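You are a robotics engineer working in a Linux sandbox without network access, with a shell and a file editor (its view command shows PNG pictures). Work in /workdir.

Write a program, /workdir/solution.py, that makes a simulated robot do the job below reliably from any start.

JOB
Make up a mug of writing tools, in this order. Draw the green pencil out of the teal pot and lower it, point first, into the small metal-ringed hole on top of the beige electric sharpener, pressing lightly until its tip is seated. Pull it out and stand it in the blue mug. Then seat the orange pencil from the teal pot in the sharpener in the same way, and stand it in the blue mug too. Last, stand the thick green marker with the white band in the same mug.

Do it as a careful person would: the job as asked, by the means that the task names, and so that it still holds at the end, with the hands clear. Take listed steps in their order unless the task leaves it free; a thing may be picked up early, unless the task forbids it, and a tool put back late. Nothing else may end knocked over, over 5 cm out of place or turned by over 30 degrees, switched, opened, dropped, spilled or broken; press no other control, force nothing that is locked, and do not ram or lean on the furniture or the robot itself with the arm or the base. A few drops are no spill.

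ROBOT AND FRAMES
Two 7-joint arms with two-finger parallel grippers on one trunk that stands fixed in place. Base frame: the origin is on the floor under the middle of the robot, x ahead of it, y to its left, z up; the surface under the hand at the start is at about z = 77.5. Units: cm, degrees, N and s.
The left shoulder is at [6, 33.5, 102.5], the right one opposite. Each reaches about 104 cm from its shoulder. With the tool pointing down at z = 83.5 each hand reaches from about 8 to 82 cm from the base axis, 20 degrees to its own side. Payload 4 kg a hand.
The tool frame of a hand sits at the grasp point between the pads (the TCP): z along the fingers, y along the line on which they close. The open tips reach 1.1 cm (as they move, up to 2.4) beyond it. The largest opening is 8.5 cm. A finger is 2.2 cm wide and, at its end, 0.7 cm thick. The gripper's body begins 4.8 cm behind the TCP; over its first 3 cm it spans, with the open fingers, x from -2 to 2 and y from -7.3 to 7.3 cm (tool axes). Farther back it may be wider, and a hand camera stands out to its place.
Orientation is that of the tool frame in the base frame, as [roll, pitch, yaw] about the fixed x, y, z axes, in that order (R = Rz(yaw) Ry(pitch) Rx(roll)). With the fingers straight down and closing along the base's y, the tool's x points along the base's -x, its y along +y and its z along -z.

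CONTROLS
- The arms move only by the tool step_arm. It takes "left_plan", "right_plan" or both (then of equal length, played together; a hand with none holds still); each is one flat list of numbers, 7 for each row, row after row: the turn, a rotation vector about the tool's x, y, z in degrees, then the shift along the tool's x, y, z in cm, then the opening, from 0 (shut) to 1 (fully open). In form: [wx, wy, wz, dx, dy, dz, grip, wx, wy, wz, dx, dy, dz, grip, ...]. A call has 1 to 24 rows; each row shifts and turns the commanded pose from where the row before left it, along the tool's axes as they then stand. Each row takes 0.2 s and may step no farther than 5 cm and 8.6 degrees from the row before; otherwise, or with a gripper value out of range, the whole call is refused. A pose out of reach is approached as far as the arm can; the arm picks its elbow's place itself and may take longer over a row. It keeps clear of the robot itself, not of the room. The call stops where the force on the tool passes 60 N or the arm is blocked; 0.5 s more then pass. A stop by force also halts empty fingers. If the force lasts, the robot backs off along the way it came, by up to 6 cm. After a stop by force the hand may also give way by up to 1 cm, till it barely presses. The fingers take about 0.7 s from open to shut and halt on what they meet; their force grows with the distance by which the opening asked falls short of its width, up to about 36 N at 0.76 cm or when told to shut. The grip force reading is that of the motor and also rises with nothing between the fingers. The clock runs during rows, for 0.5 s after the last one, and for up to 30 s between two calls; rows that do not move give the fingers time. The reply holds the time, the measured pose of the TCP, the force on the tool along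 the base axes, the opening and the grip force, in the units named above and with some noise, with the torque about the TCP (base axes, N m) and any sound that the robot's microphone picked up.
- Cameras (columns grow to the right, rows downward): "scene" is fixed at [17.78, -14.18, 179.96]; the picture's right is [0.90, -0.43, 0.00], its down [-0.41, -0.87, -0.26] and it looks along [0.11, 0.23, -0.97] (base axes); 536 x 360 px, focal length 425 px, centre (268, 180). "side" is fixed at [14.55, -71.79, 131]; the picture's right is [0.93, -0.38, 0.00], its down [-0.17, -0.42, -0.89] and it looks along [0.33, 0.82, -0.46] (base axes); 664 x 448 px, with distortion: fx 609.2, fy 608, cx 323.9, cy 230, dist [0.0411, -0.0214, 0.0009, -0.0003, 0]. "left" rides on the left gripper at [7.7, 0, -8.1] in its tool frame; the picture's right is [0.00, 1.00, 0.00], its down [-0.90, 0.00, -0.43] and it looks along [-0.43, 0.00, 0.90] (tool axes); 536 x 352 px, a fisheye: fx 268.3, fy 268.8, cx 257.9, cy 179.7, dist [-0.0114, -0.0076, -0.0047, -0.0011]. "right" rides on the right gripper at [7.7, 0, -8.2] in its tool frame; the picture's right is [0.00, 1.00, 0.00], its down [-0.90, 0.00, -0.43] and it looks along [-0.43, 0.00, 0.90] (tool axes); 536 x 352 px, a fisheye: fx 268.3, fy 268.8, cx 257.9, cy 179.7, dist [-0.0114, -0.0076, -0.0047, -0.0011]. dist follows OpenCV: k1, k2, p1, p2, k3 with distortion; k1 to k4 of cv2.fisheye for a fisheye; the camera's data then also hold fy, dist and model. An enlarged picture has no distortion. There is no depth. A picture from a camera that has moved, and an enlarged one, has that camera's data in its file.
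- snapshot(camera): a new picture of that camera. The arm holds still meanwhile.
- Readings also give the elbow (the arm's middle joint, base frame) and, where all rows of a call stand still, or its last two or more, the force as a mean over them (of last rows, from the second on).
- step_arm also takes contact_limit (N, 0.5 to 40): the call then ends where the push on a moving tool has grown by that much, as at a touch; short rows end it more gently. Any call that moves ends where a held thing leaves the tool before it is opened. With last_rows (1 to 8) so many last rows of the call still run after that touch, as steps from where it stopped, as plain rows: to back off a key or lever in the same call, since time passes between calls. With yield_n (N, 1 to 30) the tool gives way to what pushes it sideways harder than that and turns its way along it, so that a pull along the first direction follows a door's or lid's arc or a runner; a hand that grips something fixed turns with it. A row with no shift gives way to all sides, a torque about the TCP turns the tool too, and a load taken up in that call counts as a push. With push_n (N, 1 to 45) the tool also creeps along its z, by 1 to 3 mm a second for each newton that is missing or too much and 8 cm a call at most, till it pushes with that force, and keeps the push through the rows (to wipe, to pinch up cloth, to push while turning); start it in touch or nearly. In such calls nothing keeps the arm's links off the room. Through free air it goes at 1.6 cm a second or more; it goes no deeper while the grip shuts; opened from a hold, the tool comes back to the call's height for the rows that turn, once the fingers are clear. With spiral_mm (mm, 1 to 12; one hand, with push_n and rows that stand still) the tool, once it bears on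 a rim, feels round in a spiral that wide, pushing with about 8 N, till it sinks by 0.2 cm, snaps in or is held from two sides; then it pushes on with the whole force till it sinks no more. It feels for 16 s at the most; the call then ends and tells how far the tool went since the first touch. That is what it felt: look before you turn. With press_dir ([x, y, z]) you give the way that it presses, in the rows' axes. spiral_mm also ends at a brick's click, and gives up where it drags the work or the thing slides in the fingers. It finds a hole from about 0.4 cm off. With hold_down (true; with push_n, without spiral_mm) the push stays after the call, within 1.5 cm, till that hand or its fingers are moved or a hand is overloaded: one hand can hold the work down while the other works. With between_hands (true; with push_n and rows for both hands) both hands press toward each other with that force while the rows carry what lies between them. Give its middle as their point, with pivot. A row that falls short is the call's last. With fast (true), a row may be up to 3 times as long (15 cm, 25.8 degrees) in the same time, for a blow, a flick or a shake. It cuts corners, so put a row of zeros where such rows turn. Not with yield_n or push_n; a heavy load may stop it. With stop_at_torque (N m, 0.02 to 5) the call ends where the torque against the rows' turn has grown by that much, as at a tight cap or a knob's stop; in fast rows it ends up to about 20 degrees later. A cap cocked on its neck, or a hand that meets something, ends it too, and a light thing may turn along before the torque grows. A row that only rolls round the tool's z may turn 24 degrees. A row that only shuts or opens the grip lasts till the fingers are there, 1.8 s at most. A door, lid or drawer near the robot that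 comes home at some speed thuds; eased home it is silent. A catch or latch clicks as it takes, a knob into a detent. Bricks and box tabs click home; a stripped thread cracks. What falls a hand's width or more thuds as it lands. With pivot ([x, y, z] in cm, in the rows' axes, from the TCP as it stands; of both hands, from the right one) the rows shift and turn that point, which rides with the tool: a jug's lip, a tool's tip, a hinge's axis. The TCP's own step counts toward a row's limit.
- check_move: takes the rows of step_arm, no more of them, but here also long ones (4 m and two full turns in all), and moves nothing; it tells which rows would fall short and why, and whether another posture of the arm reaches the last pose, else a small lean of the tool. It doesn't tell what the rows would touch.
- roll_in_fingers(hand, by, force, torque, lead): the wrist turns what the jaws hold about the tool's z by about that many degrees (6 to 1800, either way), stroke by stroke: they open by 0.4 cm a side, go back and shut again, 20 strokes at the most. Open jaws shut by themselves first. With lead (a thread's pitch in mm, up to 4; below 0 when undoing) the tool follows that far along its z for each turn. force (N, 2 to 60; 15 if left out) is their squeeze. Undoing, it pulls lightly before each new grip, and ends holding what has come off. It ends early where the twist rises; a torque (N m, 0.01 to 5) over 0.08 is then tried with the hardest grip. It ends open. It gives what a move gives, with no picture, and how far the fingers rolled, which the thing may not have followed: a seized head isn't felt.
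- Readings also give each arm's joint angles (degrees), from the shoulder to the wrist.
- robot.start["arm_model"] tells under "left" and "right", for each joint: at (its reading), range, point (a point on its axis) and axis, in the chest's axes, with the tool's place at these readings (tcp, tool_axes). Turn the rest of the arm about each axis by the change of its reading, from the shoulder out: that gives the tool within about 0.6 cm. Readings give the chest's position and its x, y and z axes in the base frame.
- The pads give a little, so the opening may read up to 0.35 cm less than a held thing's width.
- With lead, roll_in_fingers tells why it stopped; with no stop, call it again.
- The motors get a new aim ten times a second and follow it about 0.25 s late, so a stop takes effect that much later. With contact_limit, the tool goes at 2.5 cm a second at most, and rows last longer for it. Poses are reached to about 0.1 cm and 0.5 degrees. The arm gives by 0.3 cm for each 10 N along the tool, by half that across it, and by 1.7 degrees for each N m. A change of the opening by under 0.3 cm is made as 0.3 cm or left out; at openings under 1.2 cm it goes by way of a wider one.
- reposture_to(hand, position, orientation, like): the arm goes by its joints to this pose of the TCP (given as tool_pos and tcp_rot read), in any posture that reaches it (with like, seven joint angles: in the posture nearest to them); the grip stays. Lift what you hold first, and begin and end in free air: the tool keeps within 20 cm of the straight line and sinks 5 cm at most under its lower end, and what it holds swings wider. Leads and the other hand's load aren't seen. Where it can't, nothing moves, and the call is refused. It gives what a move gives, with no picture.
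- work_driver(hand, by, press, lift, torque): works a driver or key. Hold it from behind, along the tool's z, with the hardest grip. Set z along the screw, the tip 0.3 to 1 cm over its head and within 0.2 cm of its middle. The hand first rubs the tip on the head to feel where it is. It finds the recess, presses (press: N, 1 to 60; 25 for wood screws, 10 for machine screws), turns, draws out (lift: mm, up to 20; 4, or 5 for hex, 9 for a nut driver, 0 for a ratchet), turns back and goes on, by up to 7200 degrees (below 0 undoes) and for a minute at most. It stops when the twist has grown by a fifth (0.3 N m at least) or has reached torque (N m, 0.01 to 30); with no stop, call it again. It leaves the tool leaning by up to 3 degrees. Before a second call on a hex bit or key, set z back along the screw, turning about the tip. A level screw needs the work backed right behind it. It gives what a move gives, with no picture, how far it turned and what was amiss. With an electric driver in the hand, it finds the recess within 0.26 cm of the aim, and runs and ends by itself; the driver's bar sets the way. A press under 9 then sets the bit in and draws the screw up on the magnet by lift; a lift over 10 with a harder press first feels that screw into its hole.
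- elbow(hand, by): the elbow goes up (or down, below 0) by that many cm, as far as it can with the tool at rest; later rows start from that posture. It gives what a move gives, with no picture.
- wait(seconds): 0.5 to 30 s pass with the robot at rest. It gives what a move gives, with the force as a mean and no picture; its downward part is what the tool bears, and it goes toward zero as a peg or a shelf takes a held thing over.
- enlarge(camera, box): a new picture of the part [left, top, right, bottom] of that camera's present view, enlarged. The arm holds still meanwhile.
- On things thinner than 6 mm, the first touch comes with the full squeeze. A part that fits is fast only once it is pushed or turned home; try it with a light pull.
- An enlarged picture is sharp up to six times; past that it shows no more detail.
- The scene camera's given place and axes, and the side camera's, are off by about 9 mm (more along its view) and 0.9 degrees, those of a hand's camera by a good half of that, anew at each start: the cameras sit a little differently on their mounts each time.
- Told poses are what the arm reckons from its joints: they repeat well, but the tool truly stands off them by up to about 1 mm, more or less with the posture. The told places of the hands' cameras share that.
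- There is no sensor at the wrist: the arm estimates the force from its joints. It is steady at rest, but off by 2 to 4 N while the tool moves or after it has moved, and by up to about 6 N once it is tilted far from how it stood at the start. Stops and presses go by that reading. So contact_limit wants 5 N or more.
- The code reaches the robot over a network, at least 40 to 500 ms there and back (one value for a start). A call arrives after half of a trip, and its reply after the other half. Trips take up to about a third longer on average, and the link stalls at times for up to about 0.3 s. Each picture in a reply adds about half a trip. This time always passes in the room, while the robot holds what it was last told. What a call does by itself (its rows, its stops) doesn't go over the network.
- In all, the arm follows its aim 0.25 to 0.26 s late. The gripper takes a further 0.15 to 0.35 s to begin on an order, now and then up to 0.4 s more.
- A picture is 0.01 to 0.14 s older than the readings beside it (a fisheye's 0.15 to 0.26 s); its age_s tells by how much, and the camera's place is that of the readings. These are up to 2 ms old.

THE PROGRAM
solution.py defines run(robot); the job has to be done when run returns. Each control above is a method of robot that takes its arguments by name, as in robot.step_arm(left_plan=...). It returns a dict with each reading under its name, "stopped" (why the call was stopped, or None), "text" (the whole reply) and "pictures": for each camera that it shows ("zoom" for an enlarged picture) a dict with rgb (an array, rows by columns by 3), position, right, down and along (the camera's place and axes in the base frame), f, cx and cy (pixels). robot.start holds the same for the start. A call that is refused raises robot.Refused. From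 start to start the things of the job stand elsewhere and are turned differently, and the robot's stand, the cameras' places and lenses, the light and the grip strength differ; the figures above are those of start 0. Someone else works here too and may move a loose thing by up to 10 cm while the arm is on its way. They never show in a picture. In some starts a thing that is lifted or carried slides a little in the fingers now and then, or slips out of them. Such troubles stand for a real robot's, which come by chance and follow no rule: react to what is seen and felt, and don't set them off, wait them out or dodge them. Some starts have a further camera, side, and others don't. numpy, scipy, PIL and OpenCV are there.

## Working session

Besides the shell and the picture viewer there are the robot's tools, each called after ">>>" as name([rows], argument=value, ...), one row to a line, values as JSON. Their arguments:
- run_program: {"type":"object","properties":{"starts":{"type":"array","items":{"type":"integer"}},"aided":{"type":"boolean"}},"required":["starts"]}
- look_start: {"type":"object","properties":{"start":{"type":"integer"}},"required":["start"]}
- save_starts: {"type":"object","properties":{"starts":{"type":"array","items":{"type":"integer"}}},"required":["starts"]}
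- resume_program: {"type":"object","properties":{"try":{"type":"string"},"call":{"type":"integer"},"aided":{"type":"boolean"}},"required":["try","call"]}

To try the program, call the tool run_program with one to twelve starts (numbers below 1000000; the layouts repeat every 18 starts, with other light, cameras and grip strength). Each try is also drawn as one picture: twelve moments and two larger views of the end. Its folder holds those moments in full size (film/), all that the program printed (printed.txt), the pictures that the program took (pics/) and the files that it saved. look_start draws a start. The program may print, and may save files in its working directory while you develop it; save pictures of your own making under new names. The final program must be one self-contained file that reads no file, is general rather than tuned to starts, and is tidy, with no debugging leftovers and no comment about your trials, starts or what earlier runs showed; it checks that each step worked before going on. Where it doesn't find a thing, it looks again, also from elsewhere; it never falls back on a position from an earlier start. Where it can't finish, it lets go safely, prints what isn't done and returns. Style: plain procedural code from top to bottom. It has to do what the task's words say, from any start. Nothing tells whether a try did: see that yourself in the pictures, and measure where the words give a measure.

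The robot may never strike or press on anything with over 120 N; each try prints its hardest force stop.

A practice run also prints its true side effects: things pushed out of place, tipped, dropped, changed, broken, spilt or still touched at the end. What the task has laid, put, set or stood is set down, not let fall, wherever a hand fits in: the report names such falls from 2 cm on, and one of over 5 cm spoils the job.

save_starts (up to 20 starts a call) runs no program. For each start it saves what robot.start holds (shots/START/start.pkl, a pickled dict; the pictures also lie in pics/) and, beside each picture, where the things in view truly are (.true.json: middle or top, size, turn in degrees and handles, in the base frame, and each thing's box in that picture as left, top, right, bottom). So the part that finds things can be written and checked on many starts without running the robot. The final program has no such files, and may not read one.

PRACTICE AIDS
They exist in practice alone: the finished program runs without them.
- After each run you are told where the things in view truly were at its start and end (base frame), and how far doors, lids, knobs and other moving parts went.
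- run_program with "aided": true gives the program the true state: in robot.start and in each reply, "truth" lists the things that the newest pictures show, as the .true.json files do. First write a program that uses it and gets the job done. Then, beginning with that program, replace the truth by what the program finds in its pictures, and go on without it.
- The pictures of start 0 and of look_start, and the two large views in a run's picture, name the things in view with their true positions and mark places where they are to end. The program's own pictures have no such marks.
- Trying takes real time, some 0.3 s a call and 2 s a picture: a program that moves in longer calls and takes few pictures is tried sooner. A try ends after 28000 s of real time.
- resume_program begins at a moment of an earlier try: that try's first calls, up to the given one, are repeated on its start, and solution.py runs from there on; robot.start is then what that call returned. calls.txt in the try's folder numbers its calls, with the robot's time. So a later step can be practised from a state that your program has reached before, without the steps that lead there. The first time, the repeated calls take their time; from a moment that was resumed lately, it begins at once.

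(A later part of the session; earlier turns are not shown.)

```bash
cd /workdir && ls && cat build.sh && wc -l src/* && grep -h "unreachable" runs/019_*/dev.txt | head -20
```

```text
aided_v1.py
build.sh
ds.py
dv.py
e1.py
e2.py
ed.py
err.pkl
final.py
final_old.py
kin.py
lint.py
mont.py
pics
rep.py
runs
shots
showlog.py
solution.py
src
src_v1
src_v2
src_v3
src_v4
start0
sv.py
t10.py
t11.py
t12.py
t13.py
t14.py
t15.py
t16.py
t17.py
t2.py
t3.py
t4.py
t40.py
t41.py
t42.py
t43.py
t5.py
t6.py
t7.py
t8.py
t9.py
tools_truth.py
v
vt.py
#!/bin/sh
cd /workdir
cat src/[1-8]*.py > final.py
case "$1" in
 final) cp final.py solution.py;;
 inject) cat final.py src/90_dev.py src/95_inject.py > solution.py;;
 shift) cat final.py src/90_dev.py src/96_shift.py > solution.py;;
 jolt) cat final.py src/90_dev.py src/97_jolt.py > solution.py;;
 *) cat final.py src/90_dev.py > solution.py;;
esac
python3 -m pyflakes final.py 2>/dev/null; python3 -c "import ast;ast.parse(open('solution.py').read())"; wc -l final.py
   72 src/10_head.py
  179 src/20_geometry.py
  181 src/30_arms.py
  347 src/40_vision.py
  166 src/50_looking.py
  457 src/60_steps.py
   54 src/90_dev.py
   32 src/95_inject.py
   27 src/96_shift.py
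   24 src/97_jolt.py
 1539 total
   unreachable left [ 42.   66.  118.5]
   unreachable left [ 42.   66.  118.5]
   unreachable left [ 42.   66.  118.5]
   unreachable left [ 42.   66.  118.5]
   unreachable left [ 42.   66.  118.5]
   unreachable left [ 42.   66.  118.5]
   unreachable left [ 42.   66.  118.5]
   unreachable left [ 42.   66.  118.5]
   unreachable left [ 42.   66.  118.5]
```

```bash
cd /workdir && cat src/10_head* src/20_geometry* src/30_arms*
```

```text
"""Make up a mug of writing tools.

The right hand does the work. The left hand carries a second camera, and
fetches a thing that has come to lie beyond the right hand's reach.
Lengths are in cm, angles in degrees and forces in N, all in the base frame.
A pose is a pair: the place of the TCP and the matrix of the tool's axes.
A rod (a pencil or the marker) is a pair: its lower tip and the unit vector
from there towards its upper end.
"""
import contextlib
import itertools

import cv2
import numpy as np
from scipy.ndimage import map_coordinates
from scipy.optimize import least_squares
from scipy.spatial.transform import Rotation

UP = np.array([0.0, 0.0, 1.0])

DESK = 77.5
TRAVEL_HEIGHT = DESK + 20.5
BACK_ROW_X, BACK_ROW_TOP = 60.0, DESK + 16.0
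LOOKOUTS = [np.array([x, y, DESK + 5.0]) for x in (35.0, 65.0) for y in (-35.0, -10.0, 15.0, 40.0)]

PARKING = {"left": [(42.0, 66.0), (45.0, 58.0), (45.0, 30.0)], "right": [(45.0, -45.0), (45.0, -30.0)]}

POT = {"name": "pot", "colour": "teal", "radius": 4.0, "bore": 3.6, "rim": DESK + 10.0, "floor": DESK + 0.5}
MUG = {"name": "mug", "colour": "blue", "radius": 3.9, "bore": 3.5, "rim": DESK + 9.5, "floor": DESK + 0.7}
MUG_HANDLE = 7.7
SHARPENER_TOP = DESK + 10.0
SEAT_DEPTH, SEAT_FORCE = 5.0, 4.0
RING_HEIGHT, RING_RADIUS, RING_WIDTH = SHARPENER_TOP + 0.1, 1.15, 0.56

# "paint" lists the coloured stretches, measured from the tip.
PENCIL = {"length": 17.6, "radius": 0.38, "paint": [(1.7, 16.0)]}
GREEN_PENCIL = dict(PENCIL, name="green pencil", colour="green")
ORANGE_PENCIL = dict(PENCIL, name="orange pencil", colour="orange")
MARKER = {"name": "marker", "colour": "green", "length": 13.0, "radius": 0.75,
          "paint": [(0.0, 6.7), (10.2, 13.0)]}
JOB = [GREEN_PENCIL, ORANGE_PENCIL, MARKER]

# How far from its tip a rod is gripped, and the angle between it and the fingers.
STANDING_GRIP, STANDING_SLANT = 14.8, 32.0
LYING_GRIP, LYING_SLANT = 12.4, 45.0
# How much wider than a rod the fingers stand to take it off the desk, and to let it go.
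LYING_PLAY, RELEASE_PLAY = 2.6, 1.6
FULL_OPENING, FINGER_REACH, FINGER_WIDTH = 8.5, 2.4, 2.2
LEAN_IN_CUP, OFF_THE_RIM = 9.0, 0.35

# Limits on log(red / green) and log(blue / green), relative to the colour of the desk.
COLOURS = {
    "green": ((-1.0, -0.2), (-0.7, -0.06)),
    "teal": ((-1.5, -0.25), (0.0, 0.27)),
    "blue": ((-1.5, -0.06), (0.36, 1.5)),
    "orange": ((0.24, 0.62), (-1.5, -0.22)),
    "pink": ((0.19, 0.5), (-0.08, 0.17)),
}

worker, watcher = "right", "left"
link = {}       # the robot and its latest readings
arms = {}       # for each hand: its opening, its reach and its camera
world = {}      # where the pot, the mug, the pencils in them and the sharpener's ring were seen
held = {}       # the thing in the hand, its rod in tool axes, and how often that was in doubt


class Setback(Exception):
    """A step did not work out, so things have to be looked at afresh."""


class NotFound(Setback):
    """A thing was looked for all over the desk in vain."""


# ---------------------------------------------------------------- geometry

def unit(v):
    return np.asarray(v, float) / np.linalg.norm(v)


def apart(a, b):
    return float(np.linalg.norm(np.asarray(a) - b))


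def heading(azimuth):
    a = np.radians(azimuth)
    return np.stack([np.cos(a), np.sin(a), np.zeros_like(a)], -1)


def azimuth_of(v):
    return float(np.degrees(np.arctan2(v[1], v[0])))


def leaning(azimuth, lean):
    return heading(azimuth) * np.sin(np.radians(lean)) + UP * np.cos(np.radians(lean))


def angle_between(a, b):
    return float(np.degrees(np.arctan2(np.linalg.norm(np.cross(a, b)), np.dot(a, b))))


def at_height(point, z):
    return np.array([point[0], point[1], z])


def turn_onto(a, b):
    """The smallest rotation that takes direction a to direction b."""
    axis = np.cross(a, b)
    axis = axis / max(np.linalg.norm(axis), 1e-9)
    return Rotation.from_rotvec(axis * angle_between(a, b), degrees=True).as_matrix()


def pointing(azimuth, tilt):
    """Tool axes with the fingers tilted from straight down towards an azimuth, camera behind."""
    z, y = leaning(azimuth, 180.0 - tilt), heading(azimuth + 90.0)
    return np.column_stack([np.cross(y, z), y, z])


def shifted(pose, offset):
    return pose[0] + offset, pose[1]


def in_room(rod, pose):
    return pose[0] + pose[1] @ rod[0], pose[1] @ rod[1]


def in_tool(rod, pose):
    return pose[1].T @ (rod[0] - pose[0]), pose[1].T @ rod[1]


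def ends(thing, rod):
    return rod[0], rod[0] + thing["length"] * rod[1]


def lying_at(thing, middle, up):
    return middle - up * thing["length"] / 2, up


def holding_pose(grip, rod, azimuth):
    """The pose that puts a gripped rod (in tool axes) where the other rod is."""
    axes = pointing(azimuth, angle_between(-grip[1], UP))
    axes = turn_onto(axes @ grip[1], rod[1]) @ axes
    return rod[0] - axes @ grip[0], axes


def level_axes(gripped_up, up):
    """Tool axes that turn a gripped rod to a direction, with the hand on top and the fingers closing level."""
    closing = -np.sign(gripped_up[0]) * unit(np.cross(UP, up))
    return Rotation.align_vectors([up, closing], [gripped_up, [0.0, 1.0, 0.0]])[0].as_matrix()


def fingertip_drop(axes):
    """How far the shut fingers reach below the TCP."""
    return FINGER_REACH * -axes[2, 2] + FINGER_WIDTH / 2 * abs(axes[2, 0])


def lying_grasp(rod, along=LYING_GRIP, slant=LYING_SLANT):
    """The pose that takes a lying rod from above; with a slant over 0 the camera is on the side of the tip."""
    axes, point = level_axes(-leaning(0.0, slant), rod[1]), rod[0] + along * rod[1]
    return at_height(point, max(DESK + 0.12, point[2] - 1.0) + fingertip_drop(axes)), axes


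def roll_between(start, goal):
    """The turn about the tool's z, in radians, that is left once that axis has been swung over."""
    swung = turn_onto(start[:, 2], goal[:, 2]) @ start
    return Rotation.from_matrix(swung.T @ goal).as_rotvec()[2]


def straight_path(start, goal, step=3.0, long_way=False):
    """Poses from just after start to goal; the tool rolls the short or the long way round."""
    swing = Rotation.from_matrix(turn_onto(start[1][:, 2], goal[1][:, 2]))
    roll = roll_between(start[1], goal[1])
    roll -= long_way * np.sign(roll) * 2 * np.pi
    count = int(max(apart(start[0], goal[0]) / step, np.degrees(np.hypot(swing.magnitude(), roll)) / 7.5)) + 1
    return [(start[0] + share * (goal[0] - start[0]),
             Rotation.from_rotvec(share * swing.as_rotvec()).as_matrix() @ start[1]
             @ Rotation.from_rotvec(share * roll * UP).as_matrix())
            for share in np.arange(1, count + 1) / count]


def path_through(poses, step=3.0):
    return [pose for a, b in zip(poses, poses[1:]) for pose in straight_path(a, b, step)]


def closest_to_lines(origins, directions):
    """The point nearest to several lines, and its distance from each."""
    across = [np.eye(3) - np.outer(d, d) for d in directions]
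    point = np.linalg.lstsq(sum(across), sum(a @ o for a, o in zip(across, origins)), rcond=None)[0]
    return point, np.array([np.linalg.norm(a @ (point - o)) for a, o in zip(across, origins)])


def distance_to_segment(points, a, b):
    share = np.clip((points - a) @ (b - a) / np.dot(b - a, b - a), 0, 1)
    return np.linalg.norm(points - a - share[..., None] * (b - a), axis=-1)


# ---------------------------------------------------------------- keeping clear

def hand_balls(opening):
    """Balls (x, y, z, radius) in tool axes that cover the fingers, the camera and the wrist."""
    balls = [(8.3, 0.0, -9.5, 2.9), (5.0, 0.0, -11.0, 2.5), (-5.5, 0.0, -10.0, 2.0)]
    balls += [(0.0, 0.0, z, 4.6) for z in range(-11, -33, -4)]
    for side in (-1, 1):
        balls += [(x, side * (opening / 2 + 0.35), z, 0.55) for x in (-0.6, 0.6) for z in (1.8, 0.6, -0.6)]
        balls += [(0.0, side * (opening / 2 + 1.4), z, 1.5) for z in (-2.2, -4.0)]
        balls += [(0.0, side * y, -6.8, 2.3) for y in (1.5, 4.5)] + [(5.5, side * 2.5, -17.5, 3.0)]
    return np.array(balls)


def rod_balls(thing, rod):
    return np.array([[*(rod[0] + along * rod[1]), thing["radius"]] for along in np.linspace(0, thing["length"], 16)])


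def swept(balls, poses):
    return np.vstack([np.column_stack([place + balls[:, :3] @ axes.T, balls[:, 3]]) for place, axes in poses])


def gap_to_pencils(balls, pencils):
    gaps = [distance_to_segment(balls[:, :3], foot, top) - balls[:, 3] - PENCIL["radius"] for foot, top in pencils]
    return float(np.min(gaps)) if gaps else np.inf


def gap_to_block(balls, aside, top):
    """The smallest gap between the balls and a block on the desk that they stand aside of by so much."""
    above = balls[:, 2] - top
    gaps = np.where((aside > 0) & (above > 0), np.hypot(aside, above), np.maximum(aside, above))
    return float(np.min(gaps - balls[:, 3]))


def gap_to_cups(balls):
    outlines = ((POT, POT["radius"], POT["rim"]), (MUG, MUG["radius"], MUG["rim"]), (MUG, MUG_HANDLE, MUG["rim"] - 1.5))
    return min(gap_to_block(balls, np.linalg.norm(balls[:, :2] - world[cup["name"]][:2], axis=1) - radius, top)
               for cup, radius, top in outlines)


def gap_to_machines(balls):
    return gap_to_block(balls, BACK_ROW_X - balls[:, 0], BACK_ROW_TOP)


def gap_to_furniture(balls):
    return min(gap_to_cups(balls), gap_to_machines(balls))


def standing_pencils():
    return [(world[name] + foot, world[name] + top) for name, pencils in world["pencils"].items()
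            for foot, top in pencils]


def forget_pencil(top):
    world["pencils"] = {name: [(foot, end) for foot, end in pencils if apart(world[name] + end, top) > 0.8]
                        for name, pencils in world["pencils"].items()}


# ---------------------------------------------------------------- moving the arms

def command(name, **arguments):
    try:
        reply = getattr(link["robot"], name)(**arguments)
    except link["robot"].Refused as refusal:
        raise Setback(f"{name} was refused: {refusal}")
    link["readings"].update(reply)
    return reply


def persist(step, tries=3):
    """Tries a step till it goes through; tells whether it did."""
    for _ in range(tries):
        try:
            step()
            return True
        except Setback as setback:
            print(setback)
    return False


def tool_pose(hand=None):
    readings, hand = link["readings"], hand or worker
    return (np.array(readings[hand + "_tool_pos"], float),
            Rotation.from_euler("xyz", readings[hand + "_tcp_rot"], degrees=True).as_matrix())


def rows_along(hand, path):
    poses = [tool_pose(hand)] + path
    return np.array([[*Rotation.from_matrix(a[1].T @ b[1]).as_rotvec(degrees=True), *(a[1].T @ (b[0] - a[0])),
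                      arms[hand]["opening"] / FULL_OPENING] for a, b in zip(poses, poses[1:])])


def follow(hand, path, **limits):
    """Moves along a path; gives the reason if the arm was stopped on the way."""
    rows = rows_along(hand, path)
    for first in range(0, len(rows), 24):
        plan = {hand + "_plan": rows[first:first + 24].ravel().tolist()}
        stopped = command("step_arm", **plan, **limits)["stopped"]
        if stopped:
            return stopped
    return None


def complete(hand, path, **limits):
    stopped = follow(hand, path, **limits)
    if stopped or apart(tool_pose(hand)[0], path[-1][0]) > 1.5:
        raise Setback(stopped or f"the {hand} hand fell short")


def move_to(pose, step=3.0, **limits):
    complete(worker, straight_path(tool_pose(), pose, step), **limits)


def feel_along(offset, step, force=5.0):
    """Moves the hand slowly by an offset; tells whether it met something on the way."""
    path = straight_path(tool_pose(), shifted(tool_pose(), offset), step)
    return follow(worker, path, contact_limit=force) is not None


def set_opening(opening):
    arms[worker]["opening"] = opening
    follow(worker, [tool_pose()] * 2)


def upward_force(seconds=0.5):
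    return command("wait", seconds=seconds)[worker + "_mean force"][2]


def arm_azimuth(point):
    return azimuth_of(point - arms[worker]["shoulder"])


def wrist_place(hand, pose):
    return pose[0] - arms[hand]["hand_length"] * pose[1][:, 2]


def within_arms_length(hand, poses):
    arm = arms[hand]
    return all(25.5 < apart(wrist_place(hand, pose), arm["shoulder"]) < arm["length"] - 1.5 for pose in poses)


def wrist_angles(hand, pose):
    """About how far the wrist is bent and how far it is rolled at a pose, with the elbow on top."""
    reach = wrist_place(hand, pose) - arms[hand]["shoulder"]
    bend = np.arccos(min(np.linalg.norm(reach) / arms[hand]["length"], 1.0))
    forearm = pose[1].T @ Rotation.from_rotvec(bend * unit(np.cross(UP, reach))).apply(reach)
    return angle_between(forearm, UP), azimuth_of(forearm)


def awkwardness(poses):
    """Grows from 0 as the wrist nears the trunk, or gets so straight that its joints have to spin."""
    bend = min(wrist_angles(worker, pose)[0] for pose in poses)
    ahead = min(wrist_place(worker, pose)[0] for pose in poses)
    return max(0.0, 40.0 - bend) / 10.0 + max(0.0, 18.0 - ahead) / 4.0


def in_reach(hand, path):
    picked = [path[i] for i in np.unique(np.rint(np.linspace(0, len(path) - 1, 24)).astype(int))]
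    try:
        reply = link["robot"].check_move(**{hand + "_plan": rows_along(hand, picked).ravel().tolist()})
    except link["robot"].Refused:
        return False
    return "every row is in reach" in reply["text"]


def raised(hand, pose, load=None):
    """The pose, lifted as far as needed for the hand and its load to pass over everything."""
    balls = hand_balls(arms[hand]["opening"])
    if load:
        balls = np.vstack([balls, rod_balls(load["thing"], load["rod"])])
    balls = swept(balls, [pose])
    return shifted(pose, UP * max(0.0, world["travel_height"] - np.min(balls[:, 2] - balls[:, 3])))


def high_path(hand, goal, long_way):
    start = tool_pose(hand)
    poses = [start] + straight_path(start, goal, long_way=long_way)
    poses = [start] + [raised(hand, pose, held if hand == worker else None) for pose in poses] + [goal]
    distinct = [b for a, b in zip(poses, poses[1:]) if apart(a[0], b[0]) + apart(a[1], b[1]) > 1e-3]
    return path_through([start] + (distinct or [goal]), 4.0)


def ways_round(hand, goal):
    """The two ways to roll the wrist to the goal, the one that suits its last joint first."""
    start = tool_pose(hand)
    rolls = [wrist_angles(hand, pose)[1] for pose in [start] + straight_path(start, goal)]
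    long_first = abs(np.unwrap([link["readings"][hand + "_joint angles"][6], *rolls], period=360.0)[-1]) > 180.0
    return long_first, not long_first


def first_route(hand, numbered_plans):
    for number, plan in numbered_plans:
        for long_way in ways_round(hand, plan[0]):
            path = high_path(hand, plan[0], long_way)
            if in_reach(hand, path + path_through(plan)):
                return number, path
    return None


def unwind_arm():
    """Takes the working arm to an easy posture high over the desk."""
    move_to(shifted(raised(worker, tool_pose(), held), 6.0 * UP))
    place = np.array([42.0, 0.15 * arms[worker]["shoulder"][1], DESK + (40.0 if held else 32.0)])
    azimuth = arm_azimuth(place)
    command("reposture_to", hand=worker, position=place.tolist(),
            orientation=Rotation.from_matrix(pointing(azimuth + 42.0, 25.0)).as_euler("xyz", degrees=True).tolist(),
            like=[azimuth - 18.0, 10.0, 0.0, 95.0, -20.0, 60.0, -120.0])


def travel(hand, plans):
    """Goes over everything to the start of the first plan whose poses are all in reach; gives its number."""
    plans = [(number, plan) for number, plan in enumerate(plans) if within_arms_length(hand, plan)][:24]
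    angles = link["readings"][hand + "_joint angles"]
    if hand == worker and (angles[5] < 0.0 or abs(angles[0]) > 120.0):
        with contextlib.suppress(Setback):
            unwind_arm()
    elif hand == worker and abs(angles[2]) > 25.0:
        command("elbow", hand=hand, by=25.0)
    route = first_route(hand, plans[:4] if hand == worker else plans)
    if plans and not route and hand == worker:
        unwind_arm()
        route = first_route(hand, plans)
    if not route:
        raise Setback(f"the {hand} hand cannot reach")
    complete(hand, route[1])
    return route[0]


def park(hand):
    places = [np.array([x, y, DESK + 41.0]) for x, y in PARKING[hand]]
    if apart(tool_pose(hand)[0], places[0]) > 2.0:
        travel(hand, [[(place, pointing(50.0, 0.0))] for place in places])


def swap_hands():
    global worker, watcher
    worker, watcher = watcher, worker
```

```bash
cd /workdir && cat src/60_steps*
```

```text
# ---------------------------------------------------------------- picking up

def held_rod():
    return in_room(held["rod"], tool_pose())


def gripping(thing):
    return -0.4 < link["readings"][worker + "_width"] - 2 * thing["radius"] < 0.3


def check_grip():
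    if held and not gripping(held["thing"]):
        raise Setback(f"the {held['thing']['name']} left the fingers")


def seen_aside(thing, rod, stretch):
    """How far beside the given rod the hand's camera sees the thing; infinite if it does not."""
    view = look(worker, [rod[0] + along * rod[1] for along in stretch], 2.5)
    trace = trace_rod(thing, view, rod, stretch, (1.0, 1.0))
    if not trace:
        return np.inf, view, None
    return max(np.linalg.norm(np.cross(point - rod[0], rod[1])) for point in trace), view, trace


def grip_is_unchanged():
    """Whether the hand's camera sees the held thing where it is believed to be."""
    thing, rod = held["thing"], held_rod()
    aside, _, trace = seen_aside(thing, rod, (-2.0, 7.0))
    check_grip()
    return aside < 0.5 and abs((trace[0] - rod[0]) @ rod[1] - thing["paint"][0][0]) < 1.0


def close_on(thing, rod, must_see):
    """Shuts the fingers and makes sure that the thing is between them, by their opening and if asked by eye."""
    opening = arms[worker]["opening"]
    set_opening(0.0)
    tip, up = (v * [1, 0, 1] for v in in_tool(rod, tool_pose()))
    grip = (tip, unit(up))
    aside = seen_aside(thing, in_room(grip, tool_pose()), (0.0, thing["length"]))[0] if must_see else 0.0
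    if aside > 0.9 or not gripping(thing):
        set_opening(opening)
        move_to(shifted(tool_pose(), 3.0 * UP - 4.0 * tool_pose()[1][:, 2]), 1.0)
        raise Setback(f"the fingers missed the {thing['name']}")
    held.update(thing=thing, rod=grip, doubts=0)
    forget_pencil(ends(thing, rod)[1])
    world["travel_height"] = TRAVEL_HEIGHT


def draw_out(thing, rod):
    """Takes a standing pencil by its upper end and draws it out along its own line.

    The fingers close across the cup's rim and tip the pencil off it, so that the cup is not jolted.
    """
    tip, up = rod
    top = tip + thing["length"] * up
    others = [pencil for pencil in standing_pencils() if apart(pencil[1], top) > 0.8]
    plans = []
    for turn, opening in itertools.product(range(5, 141, 5), (3.6, 2.6)):
        axes = pointing(arm_azimuth(top) + turn, STANDING_SLANT)
        outward = np.clip(up @ axes[:, 1] / 0.15, -1.0, 1.0)
        line = unit(STANDING_GRIP * up - OFF_THE_RIM * outward * axes[:, 1])
        grasp = (tip + STANDING_GRIP * line, turn_onto(UP, line) @ axes)
        plan = [shifted(grasp, 3.0 * line - 5.0 * grasp[1][:, 2]), grasp, shifted(grasp, 12.0 * line)]
        balls = swept(hand_balls(opening), plan[:1] + path_through(plan, 1.5))
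        gap = min(gap_to_pencils(balls, others), gap_to_furniture(balls), 1.2)
        score = gap + 0.2 * opening + 0.8 * abs(outward) - 0.003 * abs(turn - 55) - 0.3 * awkwardness(plan)
        plans.append((score, opening, plan))
    plans.sort(key=lambda entry: -entry[0])
    set_opening(plans[0][1])
    plans = [plan for _, opening, plan in plans if opening == plans[0][1]]
    _, grasp, lifted = plans[travel(worker, plans)]

    aside, view, _ = seen_aside(thing, rod, (10.0, thing["length"]))
    eraser = top - 0.3 * up
    misses = [np.linalg.norm(np.cross(sight_line(view, pixel), eraser - view["position"]))
              for pixel in eraser_pixels(view, eraser)]
    if aside > 0.5 or min(misses, default=np.inf) > 0.5:
        raise Setback(f"the {thing['name']} is not where it was")
    move_to(grasp, 0.5, contact_limit=6)
    close_on(thing, rod, must_see=False)
    move_to(lifted, 1.5)


def lying_plan(rod, grip):
    grasp = lying_grasp(rod, *grip)
    return [shifted(grasp, 6.0 * UP), grasp, shifted(grasp, 1.5 * UP)]


def lying_grips(thing, rod):
    """Grips (distance from the tip, slant) that have room on a lying rod, best first.

    The working grip comes first where it fits; with any other the rod has to be laid out afresh.
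    """
    working, hand, grips = (LYING_GRIP, LYING_SLANT), hand_balls(2 * thing["radius"] + LYING_PLAY), []
    pencils = [pencil for pencil in standing_pencils() if apart(pencil[1], ends(thing, rod)[1]) > 0.8]
    others = itertools.product(np.arange(2.2, thing["length"] - 1.4, 1.5), (45, 65, 90, 115, -65, -90, -115, -135))
    for grip in [working, *others]:
        plan = lying_plan(rod, grip)
        place, axes = plan[1]
        balls = swept(hand, [shifted(plan[1], height * UP) for height in range(0, 16, 2)])
        gap, back = min(gap_to_pencils(balls, pencils), gap_to_cups(balls), 1.5), min(gap_to_machines(balls), 1.5)
        lowest = np.min(balls[:, 2] - balls[:, 3])
        if gap < -0.5 or lowest < DESK - 0.1 or axes[2, 2] > -0.6 or (grip is working and back < -0.5):
            continue
        failures = sum(apart(place, other) < 2.0 for other in world["tried"])
        score = gap + 0.4 * back - 2.0 * axes[2, 2] - 0.03 * abs(grip[0] - thing["length"] / 2)
        grips.append((score + 5.0 * (grip is working) - 2.0 * failures - 0.3 * awkwardness(plan), grip))
    return [grip for _, grip in sorted(grips, key=lambda entry: -entry[0])]


def look_again(thing, rod):
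    """The lying rod as it is seen from close by."""
    if max(end[2] for end in ends(thing, rod)) > DESK + thing["radius"] + 1.0:
        if seen_aside(thing, rod, (0.0, thing["length"]))[0] < 0.7:
            return rod
    else:
        middle = np.mean(ends(thing, rod), axis=0)
        found = find_lying(thing, look(worker, ends(thing, rod), 3.0), middle, 2.0)
        if found and apart(found[0], middle) < 1.0 and abs(found[1] @ rod[1]) > 0.99:
            return lying_at(thing, found[0], found[1] * np.sign(found[1] @ rod[1]))
    raise Setback(f"the {thing['name']} is not where it was")


def pose_to_rise_from(rod):
    """A pose close by from which the hand and the lying rod in it can rise without catching on a cup or a pencil."""
    balls = np.vstack([hand_balls(1.5), rod_balls(held["thing"], held["rod"])])
    start, choices = shifted(tool_pose(), 1.5 * UP), []
    for distance, turn in itertools.product((0.0, 1.5, 3.0, 4.5), (0, 90, 180, 270)):
        pose = shifted(start, distance * heading(azimuth_of(rod[1]) + turn))
        rising = swept(balls, [shifted(pose, height * UP) for height in range(20)])
        gap = min(gap_to_pencils(rising, standing_pencils()), gap_to_cups(rising), 1.2)
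        choices.append((gap - 0.1 * distance - 0.2 * (turn > 0) - 5.0 * (not within_arms_length(worker, [pose])), pose))
    return max(choices, key=lambda choice: choice[0])[1]


def take_lying(thing, rod):
    """Picks up a rod that lies on the desk or on other things; tells whether the grip is fit for work."""
    set_opening(2 * thing["radius"] + LYING_PLAY)
    grips = lying_grips(thing, rod)
    plans = [lying_plan(rod, grip) for grip in grips]
    number = travel(worker, [[raised(worker, plan[0]), *plan] for plan in plans])
    grip, (over, grasp, _) = grips[number], plans[number]
    world["tried"].append(grasp[0])
    move_to(over, 1.0, contact_limit=8)
    rod = look_again(thing, rod)
    move_to(shifted(lying_grasp(rod, *grip), 1.0 * UP), 0.5, contact_limit=6)
    if feel_along(UP * (-1.0 if thing is MARKER else -1.8), 0.12):
        move_to(shifted(tool_pose(), 0.15 * UP))
    close_on(thing, rod, must_see=True)
    world["tried"].clear()
    move_to(pose_to_rise_from(rod), 0.7)
    return grip == (LYING_GRIP, LYING_SLANT)


def release(away):
    opening = 2 * held["thing"]["radius"] + RELEASE_PLAY
    held.clear()
    set_opening(opening)
    move_to(away, 1.0)


def lay_down():
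    """Lays the held rod on a free part of the desk, turned to suit the right hand's working grip; gives the place."""
    thing, (tip, up), plans = held["thing"], held["rod"], []
    taken_from = np.mean(ends(thing, held_rod()), axis=0)
    for x, y, azimuth in itertools.product((45.0, 49.0, 53.0), range(-16, 17, 8), (90, 115, 140, 165)):
        middle = np.array([x, world["pot"][1] + y, DESK + thing["radius"]])
        rod = lying_at(thing, middle, heading(azimuth))
        axes, next_plan = level_axes(up, rod[1]), lying_plan(rod, ())
        place = rod[0] - axes @ tip
        down = (at_height(place, max(place[2], DESK + 0.1 + fingertip_drop(axes))), axes)
        if apart(middle[:2], taken_from[:2]) > 3.0 and within_arms_length("right", [shifted(next_plan[0], 22.0 * UP)]):
            balls = np.vstack([swept(hand_balls(4.0), [down, *next_plan]), rod_balls(thing, rod)])
            gap = min(gap_to_pencils(balls, standing_pencils()), gap_to_furniture(balls), 4.0)
            score = gap - 0.02 * apart(middle, taken_from) - awkwardness([down])
            plans.append((score, [shifted(down, 4.0 * UP), down]))
    plans = [plan for _, plan in sorted(plans, key=lambda entry: -entry[0])]
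    over, down = plans[travel(worker, plans)]
    feel_along(down[0] - tool_pose()[0], 0.3)
    middle = np.mean(ends(thing, held_rod()), axis=0)
    release(over)
    return middle


def clear_away():
    """Parks the working hand. What it holds is put on a free part of the desk, or else on what is right below."""
    if held and gripping(held["thing"]):
        with contextlib.suppress(Setback):
            lay_down()
    if held and gripping(held["thing"]):
        feel_along((DESK - tool_pose()[0][2]) * UP, 0.5)
        release(shifted(tool_pose(), 10.0 * UP))
    held.clear()
    park(worker)
    set_opening(FULL_OPENING)


def suits_other_hand(thing, rod):
    """Whether the watching hand can take a lying rod in far more ways than the working hand."""
    plans = [lying_plan(rod, grip) for grip in lying_grips(thing, rod)]
    ways = {hand: sum(within_arms_length(hand, [raised(hand, plan[0]), *plan]) for plan in plans) for hand in arms}
    return ways[watcher] > 3 * ways[worker]


def fetch(thing, rod):
    """Has the other hand lay a far rod out for the working hand; gives the place."""
    park(worker)
    swap_hands()
    try:
        take_lying(thing, rod)
        return lay_down()
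    finally:
        persist(clear_away)
        swap_hands()


# ---------------------------------------------------------------- the sharpener

def measure_at_ring():
    """Measures the held rod and the ring together, with both hands' cameras."""
    thing, guess = held["thing"], held_rod()
    points = [world["ring"], guess[0], guess[0] + 10.0 * guess[1]]
    views = [look(hand, points, 3.0) for hand in (worker, watcher)]
    check_grip()
    rings = [find_ring(view, world["ring"], 3.0) for view in views]
    if not all(rings):
        search_for_ring(world["ring"])
        raise Setback("the sharpener's ring was not in view")
    world["ring"] = rings[0][0]
    views[1] = dict(views[1], position=views[1]["position"] + rings[0][0] - rings[1][0])
    for slack in ((0.6, 0.6), (4.0, 1.5)):
        traces = [(view, trace_rod(thing, view, guess, (-2.5, 10.5), slack)) for view in views]
        if all(trace and apart(*trace) > 5.0 for _, trace in traces):
            line = line_from_traces(traces, guess)
            first_paint = along_line(line, views[1], traces[1][1][0])
            held["rod"] = in_tool((line[0] + (first_paint - thing["paint"][0][0]) * line[1], line[1]), tool_pose())
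            return
    raise Setback(f"the {thing['name']} could not be measured in the fingers")


def go_to_sharpener():
    """Holds the rod upright over the ring, with the other camera watching from the side; gives the azimuth."""
    ring = world["ring"]
    azimuths = [arm_azimuth(ring) + turn for turn in (35, 45, 25, 55)]
    plans = [[holding_pose(held["rod"], (ring + height * UP - back * heading(azimuth), UP), azimuth)
              for height, back in ((5.0, 2.5), (-SEAT_DEPTH, 0.0))] for azimuth in azimuths]
    azimuth = azimuths[travel(worker, plans)]
    travel(watcher, [[aiming_pose(watcher, ring + 5.0 * UP, azimuth - across, tilt, 33.0)]
                     for tilt, across in itertools.product((35.0, 25.0, 45.0), (88, 80, 96, 108))])
    measure_at_ring()
    return azimuth


def line_up(azimuth):
    """Brings the tip to just over the middle of the hole."""
    move_to(holding_pose(held["rod"], (world["ring"] + 1.5 * UP, UP), azimuth), 1.0, contact_limit=6)
    for _ in range(3):
        measure_at_ring()
        goal = at_height(world["ring"], SHARPENER_TOP + 0.7)
        if apart(held_rod()[0][:2], goal[:2]) < 0.06 and held_rod()[0][2] < goal[2] + 0.3:
            return
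        if angle_between(held_rod()[1], UP) > 0.8:
            move_to(holding_pose(held["rod"], (goal, UP), azimuth), 0.3)
        for _ in range(4):
            miss = goal - held_rod()[0]
            if np.linalg.norm(miss[:2]) < 0.03 and abs(miss[2]) < 0.2:
                break
            move_to(shifted(tool_pose(), miss), 0.3)


def press_home():
    """Lowers the pencil into the hole and presses lightly; tells whether it met its seat."""
    if feel_along(-1.5 * UP, 0.1) or feel_along((SHARPENER_TOP - SEAT_DEPTH + 0.8 - held_rod()[0][2]) * UP, 0.3):
        return False
    unloaded = upward_force()
    for _ in range(12):
        follow(worker, straight_path(tool_pose(), shifted(tool_pose(), -0.2 * UP), 0.08))
        if upward_force() - unloaded > SEAT_FORCE:
            return upward_force(1.5) - unloaded > SEAT_FORCE / 2
    return False


def seat_in_sharpener():
    azimuth = go_to_sharpener()
    for _ in range(6):
        line_up(azimuth)
        pressed = press_home()
        lowest, before = tool_pose(), held["rod"]
        move_to(shifted(lowest, (SHARPENER_TOP + 2.0 - held_rod()[0][2]) * UP), 0.8)
        measure_at_ring()
        depth = SHARPENER_TOP - max(in_room(rod, lowest)[0][2] for rod in (before, held["rod"]))
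        if pressed and depth > SEAT_DEPTH - 0.6:
            return
    raise Setback(f"the {held['thing']['name']} did not go home in the sharpener")


# ---------------------------------------------------------------- standing things in a cup

def standing_plans(thing, grip, cup, kept_free=None):
    """Ways to stand a rod in a cup, best first, and the room that the best one needs.

    A plan's poses are: high up, just over the rim, down on the floor, and drawn back.
    """
    centre, depth = world[cup["name"]], cup["rim"] - cup["floor"]
    off_centre = cup["bore"] - thing["radius"] - 0.3 - depth * np.tan(np.radians(LEAN_IN_CUP))
    hand, load = hand_balls(2 * thing["radius"] + RELEASE_PLAY), rod_balls(thing, grip)
    pencils, plans = standing_pencils(), []
    for turn, side in itertools.product([*range(10, 141, 13), -25, -40, -55], range(-180, 180, 18)):
        azimuth = arm_azimuth(centre) + turn
        lean = azimuth + 180 + side
        rod = (at_height(centre, cup["floor"]) + off_centre * heading(lean), leaning(lean, LEAN_IN_CUP))
        down = holding_pose(grip, rod, azimuth)
        over, away = shifted(down, (depth + 2.5) * UP), shifted(down, 7.0 * rod[1] - 3.0 * down[1][:, 2])
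        highs = [shifted(over, (world["travel_height"] - cup["rim"] - 2.0) * UP - back * heading(azimuth))
                 for back in (0.0, 8.0)]
        high = next((pose for pose in highs if within_arms_length(worker, [pose, over, down, away])), None)
        if high is None:
            continue
        plan = [high, over, down, away]
        path = [(a[0] + share * (b[0] - a[0]), down[1]) for a, b in zip(plan, plan[1:])
                for share in np.linspace(0.2, 1, 5)]
        hands, loads = swept(hand, path), swept(load, path[:10])
        gaps = [gap_to_pencils(hands, pencils), gap_to_furniture(hands) + 0.5, 2 * gap_to_pencils(loads, pencils) + 1]
        if kept_free is not None:
            gaps.append(gap_to_pencils(kept_free, [ends(thing, rod)]) + 0.5)
        score = np.minimum(gaps, 2.5).sum() + 2 * min(*gaps, 2.5) - 0.004 * (abs(turn - 50) + abs(side))
        plans.append((score - (turn < 0) - awkwardness(plan), plan, np.vstack([hands, loads])))
    if not plans:
        raise Setback(f"the {cup['name']} is out of reach")
    plans.sort(key=lambda entry: -entry[0])
    return [plan for _, plan, _ in plans], plans[0][2]


def room_for_marker():
    lying = (np.array([0.0, 0.0, DESK + MARKER["radius"]]), heading(0.0))
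    return standing_plans(MARKER, in_tool(lying, lying_grasp(lying)), MUG)[1]


def cup_shift(cup):
    """How far the cup is seen from where it was; None if it has gone from there."""
    centre = world[cup["name"]]
    found = find_cup(cup, look(worker, centre, 8.0), centre, 3.0)
    if not found or apart(found[0], centre) > 1.5:
        return None
    world[cup["name"]] = found[0]
    return found[0] - centre


def stand_in(cup):
    """Lowers the held rod to the cup's floor, leaning against the rim, and lets go."""
    park(watcher)
    thing = held["thing"]
    kept_free = room_for_marker() if cup is MUG and thing is not MARKER else None
    plans, _ = standing_plans(thing, held["rod"], cup, kept_free)
    _, over, down, away = plans[travel(worker, plans)]
    if held["doubts"] < 3 and not grip_is_unchanged():
        held["doubts"] += 1
        go_to_sharpener()
        raise Setback(f"the {thing['name']} seemed to have slid and was measured again")
    move_to(over, 1.5, contact_limit=8)
    shift = cup_shift(cup)
    if shift is None:
        search_for_cup(cup, world[cup["name"]])
        raise Setback(f"the {cup['name']} is not where it was")
    over, down, away = (shifted(pose, shift) for pose in (over, down, away))
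    move_to(over, 1.0)
    if not feel_along(down[0] + 1.0 * UP - tool_pose()[0], 0.5, 8.0):
        feel_along(down[0] - 0.1 * UP - tool_pose()[0], 0.15)
    check_grip()
    if held_rod()[0][2] > cup["floor"] + 1.2 or cup_shift(cup) is None:
        move_to(over, 1.0)
        raise Setback(f"the {thing['name']} did not get down into the {cup['name']}")
    release(away)


# ---------------------------------------------------------------- the job

def begin(robot):
    start = robot.start
    link.update(robot=robot, readings=dict(start))
    world.update(pencils={}, tried=[], travel_height=TRAVEL_HEIGHT)
    held.clear()
    for hand in (worker, watcher):
        (place, axes), picture, model = tool_pose(hand), start["pictures"][hand], start["arm_model"][hand]
        joints = np.array(model["point"])
        camera = dict(picture, position=axes.T @ (picture["position"] - place),
                      **{axis: axes.T @ picture[axis] for axis in ("right", "down", "along")})
        plain, desk = with_colours(picture, (0.0, 0.0)), level_grid(at_height(place, DESK), 12.0, 0.5)
        arms[hand] = {
            "opening": FULL_OPENING, "camera": camera, "mount_error": np.zeros(6),
            "desk_colour": [np.nanmedian(sample(picture, plain[name], desk)) for name in ("redness", "blueness")],
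            "shoulder": start["chest position"] + joints[1] @ np.array(start["chest axes"]),
            "length": apart(joints[1], joints[3]) + apart(joints[3], joints[5]),
            "hand_length": apart(joints[5], model["tcp"]),
        }


def survey():
    search_for_cup(POT, tool_pose()[0])
    calibrate_camera()
    search_for_ring(np.array([BACK_ROW_X + 8.0, 0.0, DESK]))
    search_for_cup(MUG, world["pot"] + 25.0 * heading(90.0))


def bring_to_mug(thing, seated, cups):
    """Works on one thing, first sought in these cups, till it is seen standing in the mug or hope is gone."""
    near, lost = world["pot"], 0
    for _ in range(16):
        try:
            if not held:
                park(watcher)
                cup, rod = locate(thing, cups, near)
                if cup is MUG and thing in seated:
                    return True
                if angle_between(rod[1], UP) < 40.0:
                    draw_out(thing, rod)
                elif suits_other_hand(thing, rod):
                    cups, near = [], fetch(thing, rod)
                    continue
                elif not take_lying(thing, rod):
                    cups, near = [], lay_down()
                    continue
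            if thing not in seated:
                seat_in_sharpener()
                seated.append(thing)
            stand_in(MUG)
            cups, near = [MUG], world["mug"]
        except Setback as setback:
            print(f"{thing['name']}: {setback}")
            lost += isinstance(setback, NotFound)
            if held and not gripping(thing):
                cups, near = [POT, MUG], held_rod()[0]
                world["travel_height"] = SHARPENER_TOP - SEAT_DEPTH + PENCIL["length"] + 1.5
                held.clear()
            if lost > 1:
                break
    return False


def run(robot):
    begin(robot)
    to_do, seated = list(JOB), [MARKER]
    if persist(survey):
        while to_do and bring_to_mug(to_do[0], seated, [POT]):
            to_do.pop(0)
    if not to_do:
        persist(lambda: to_do.extend(missing_from_mug()))
        to_do = [thing for thing in to_do if not bring_to_mug(thing, seated, [MUG, POT])]
    persist(lambda: park(watcher))
    persist(clear_away)
    for thing in to_do:
        missed = "stood in the mug" if thing in seated else "seated in the sharpener and stood in the mug"
        print(f"Not done: the {thing['name']} still has to be {missed}.")
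    if not to_do:
        print("Both pencils were seated in the sharpener, and all three things stand in the mug.")
```

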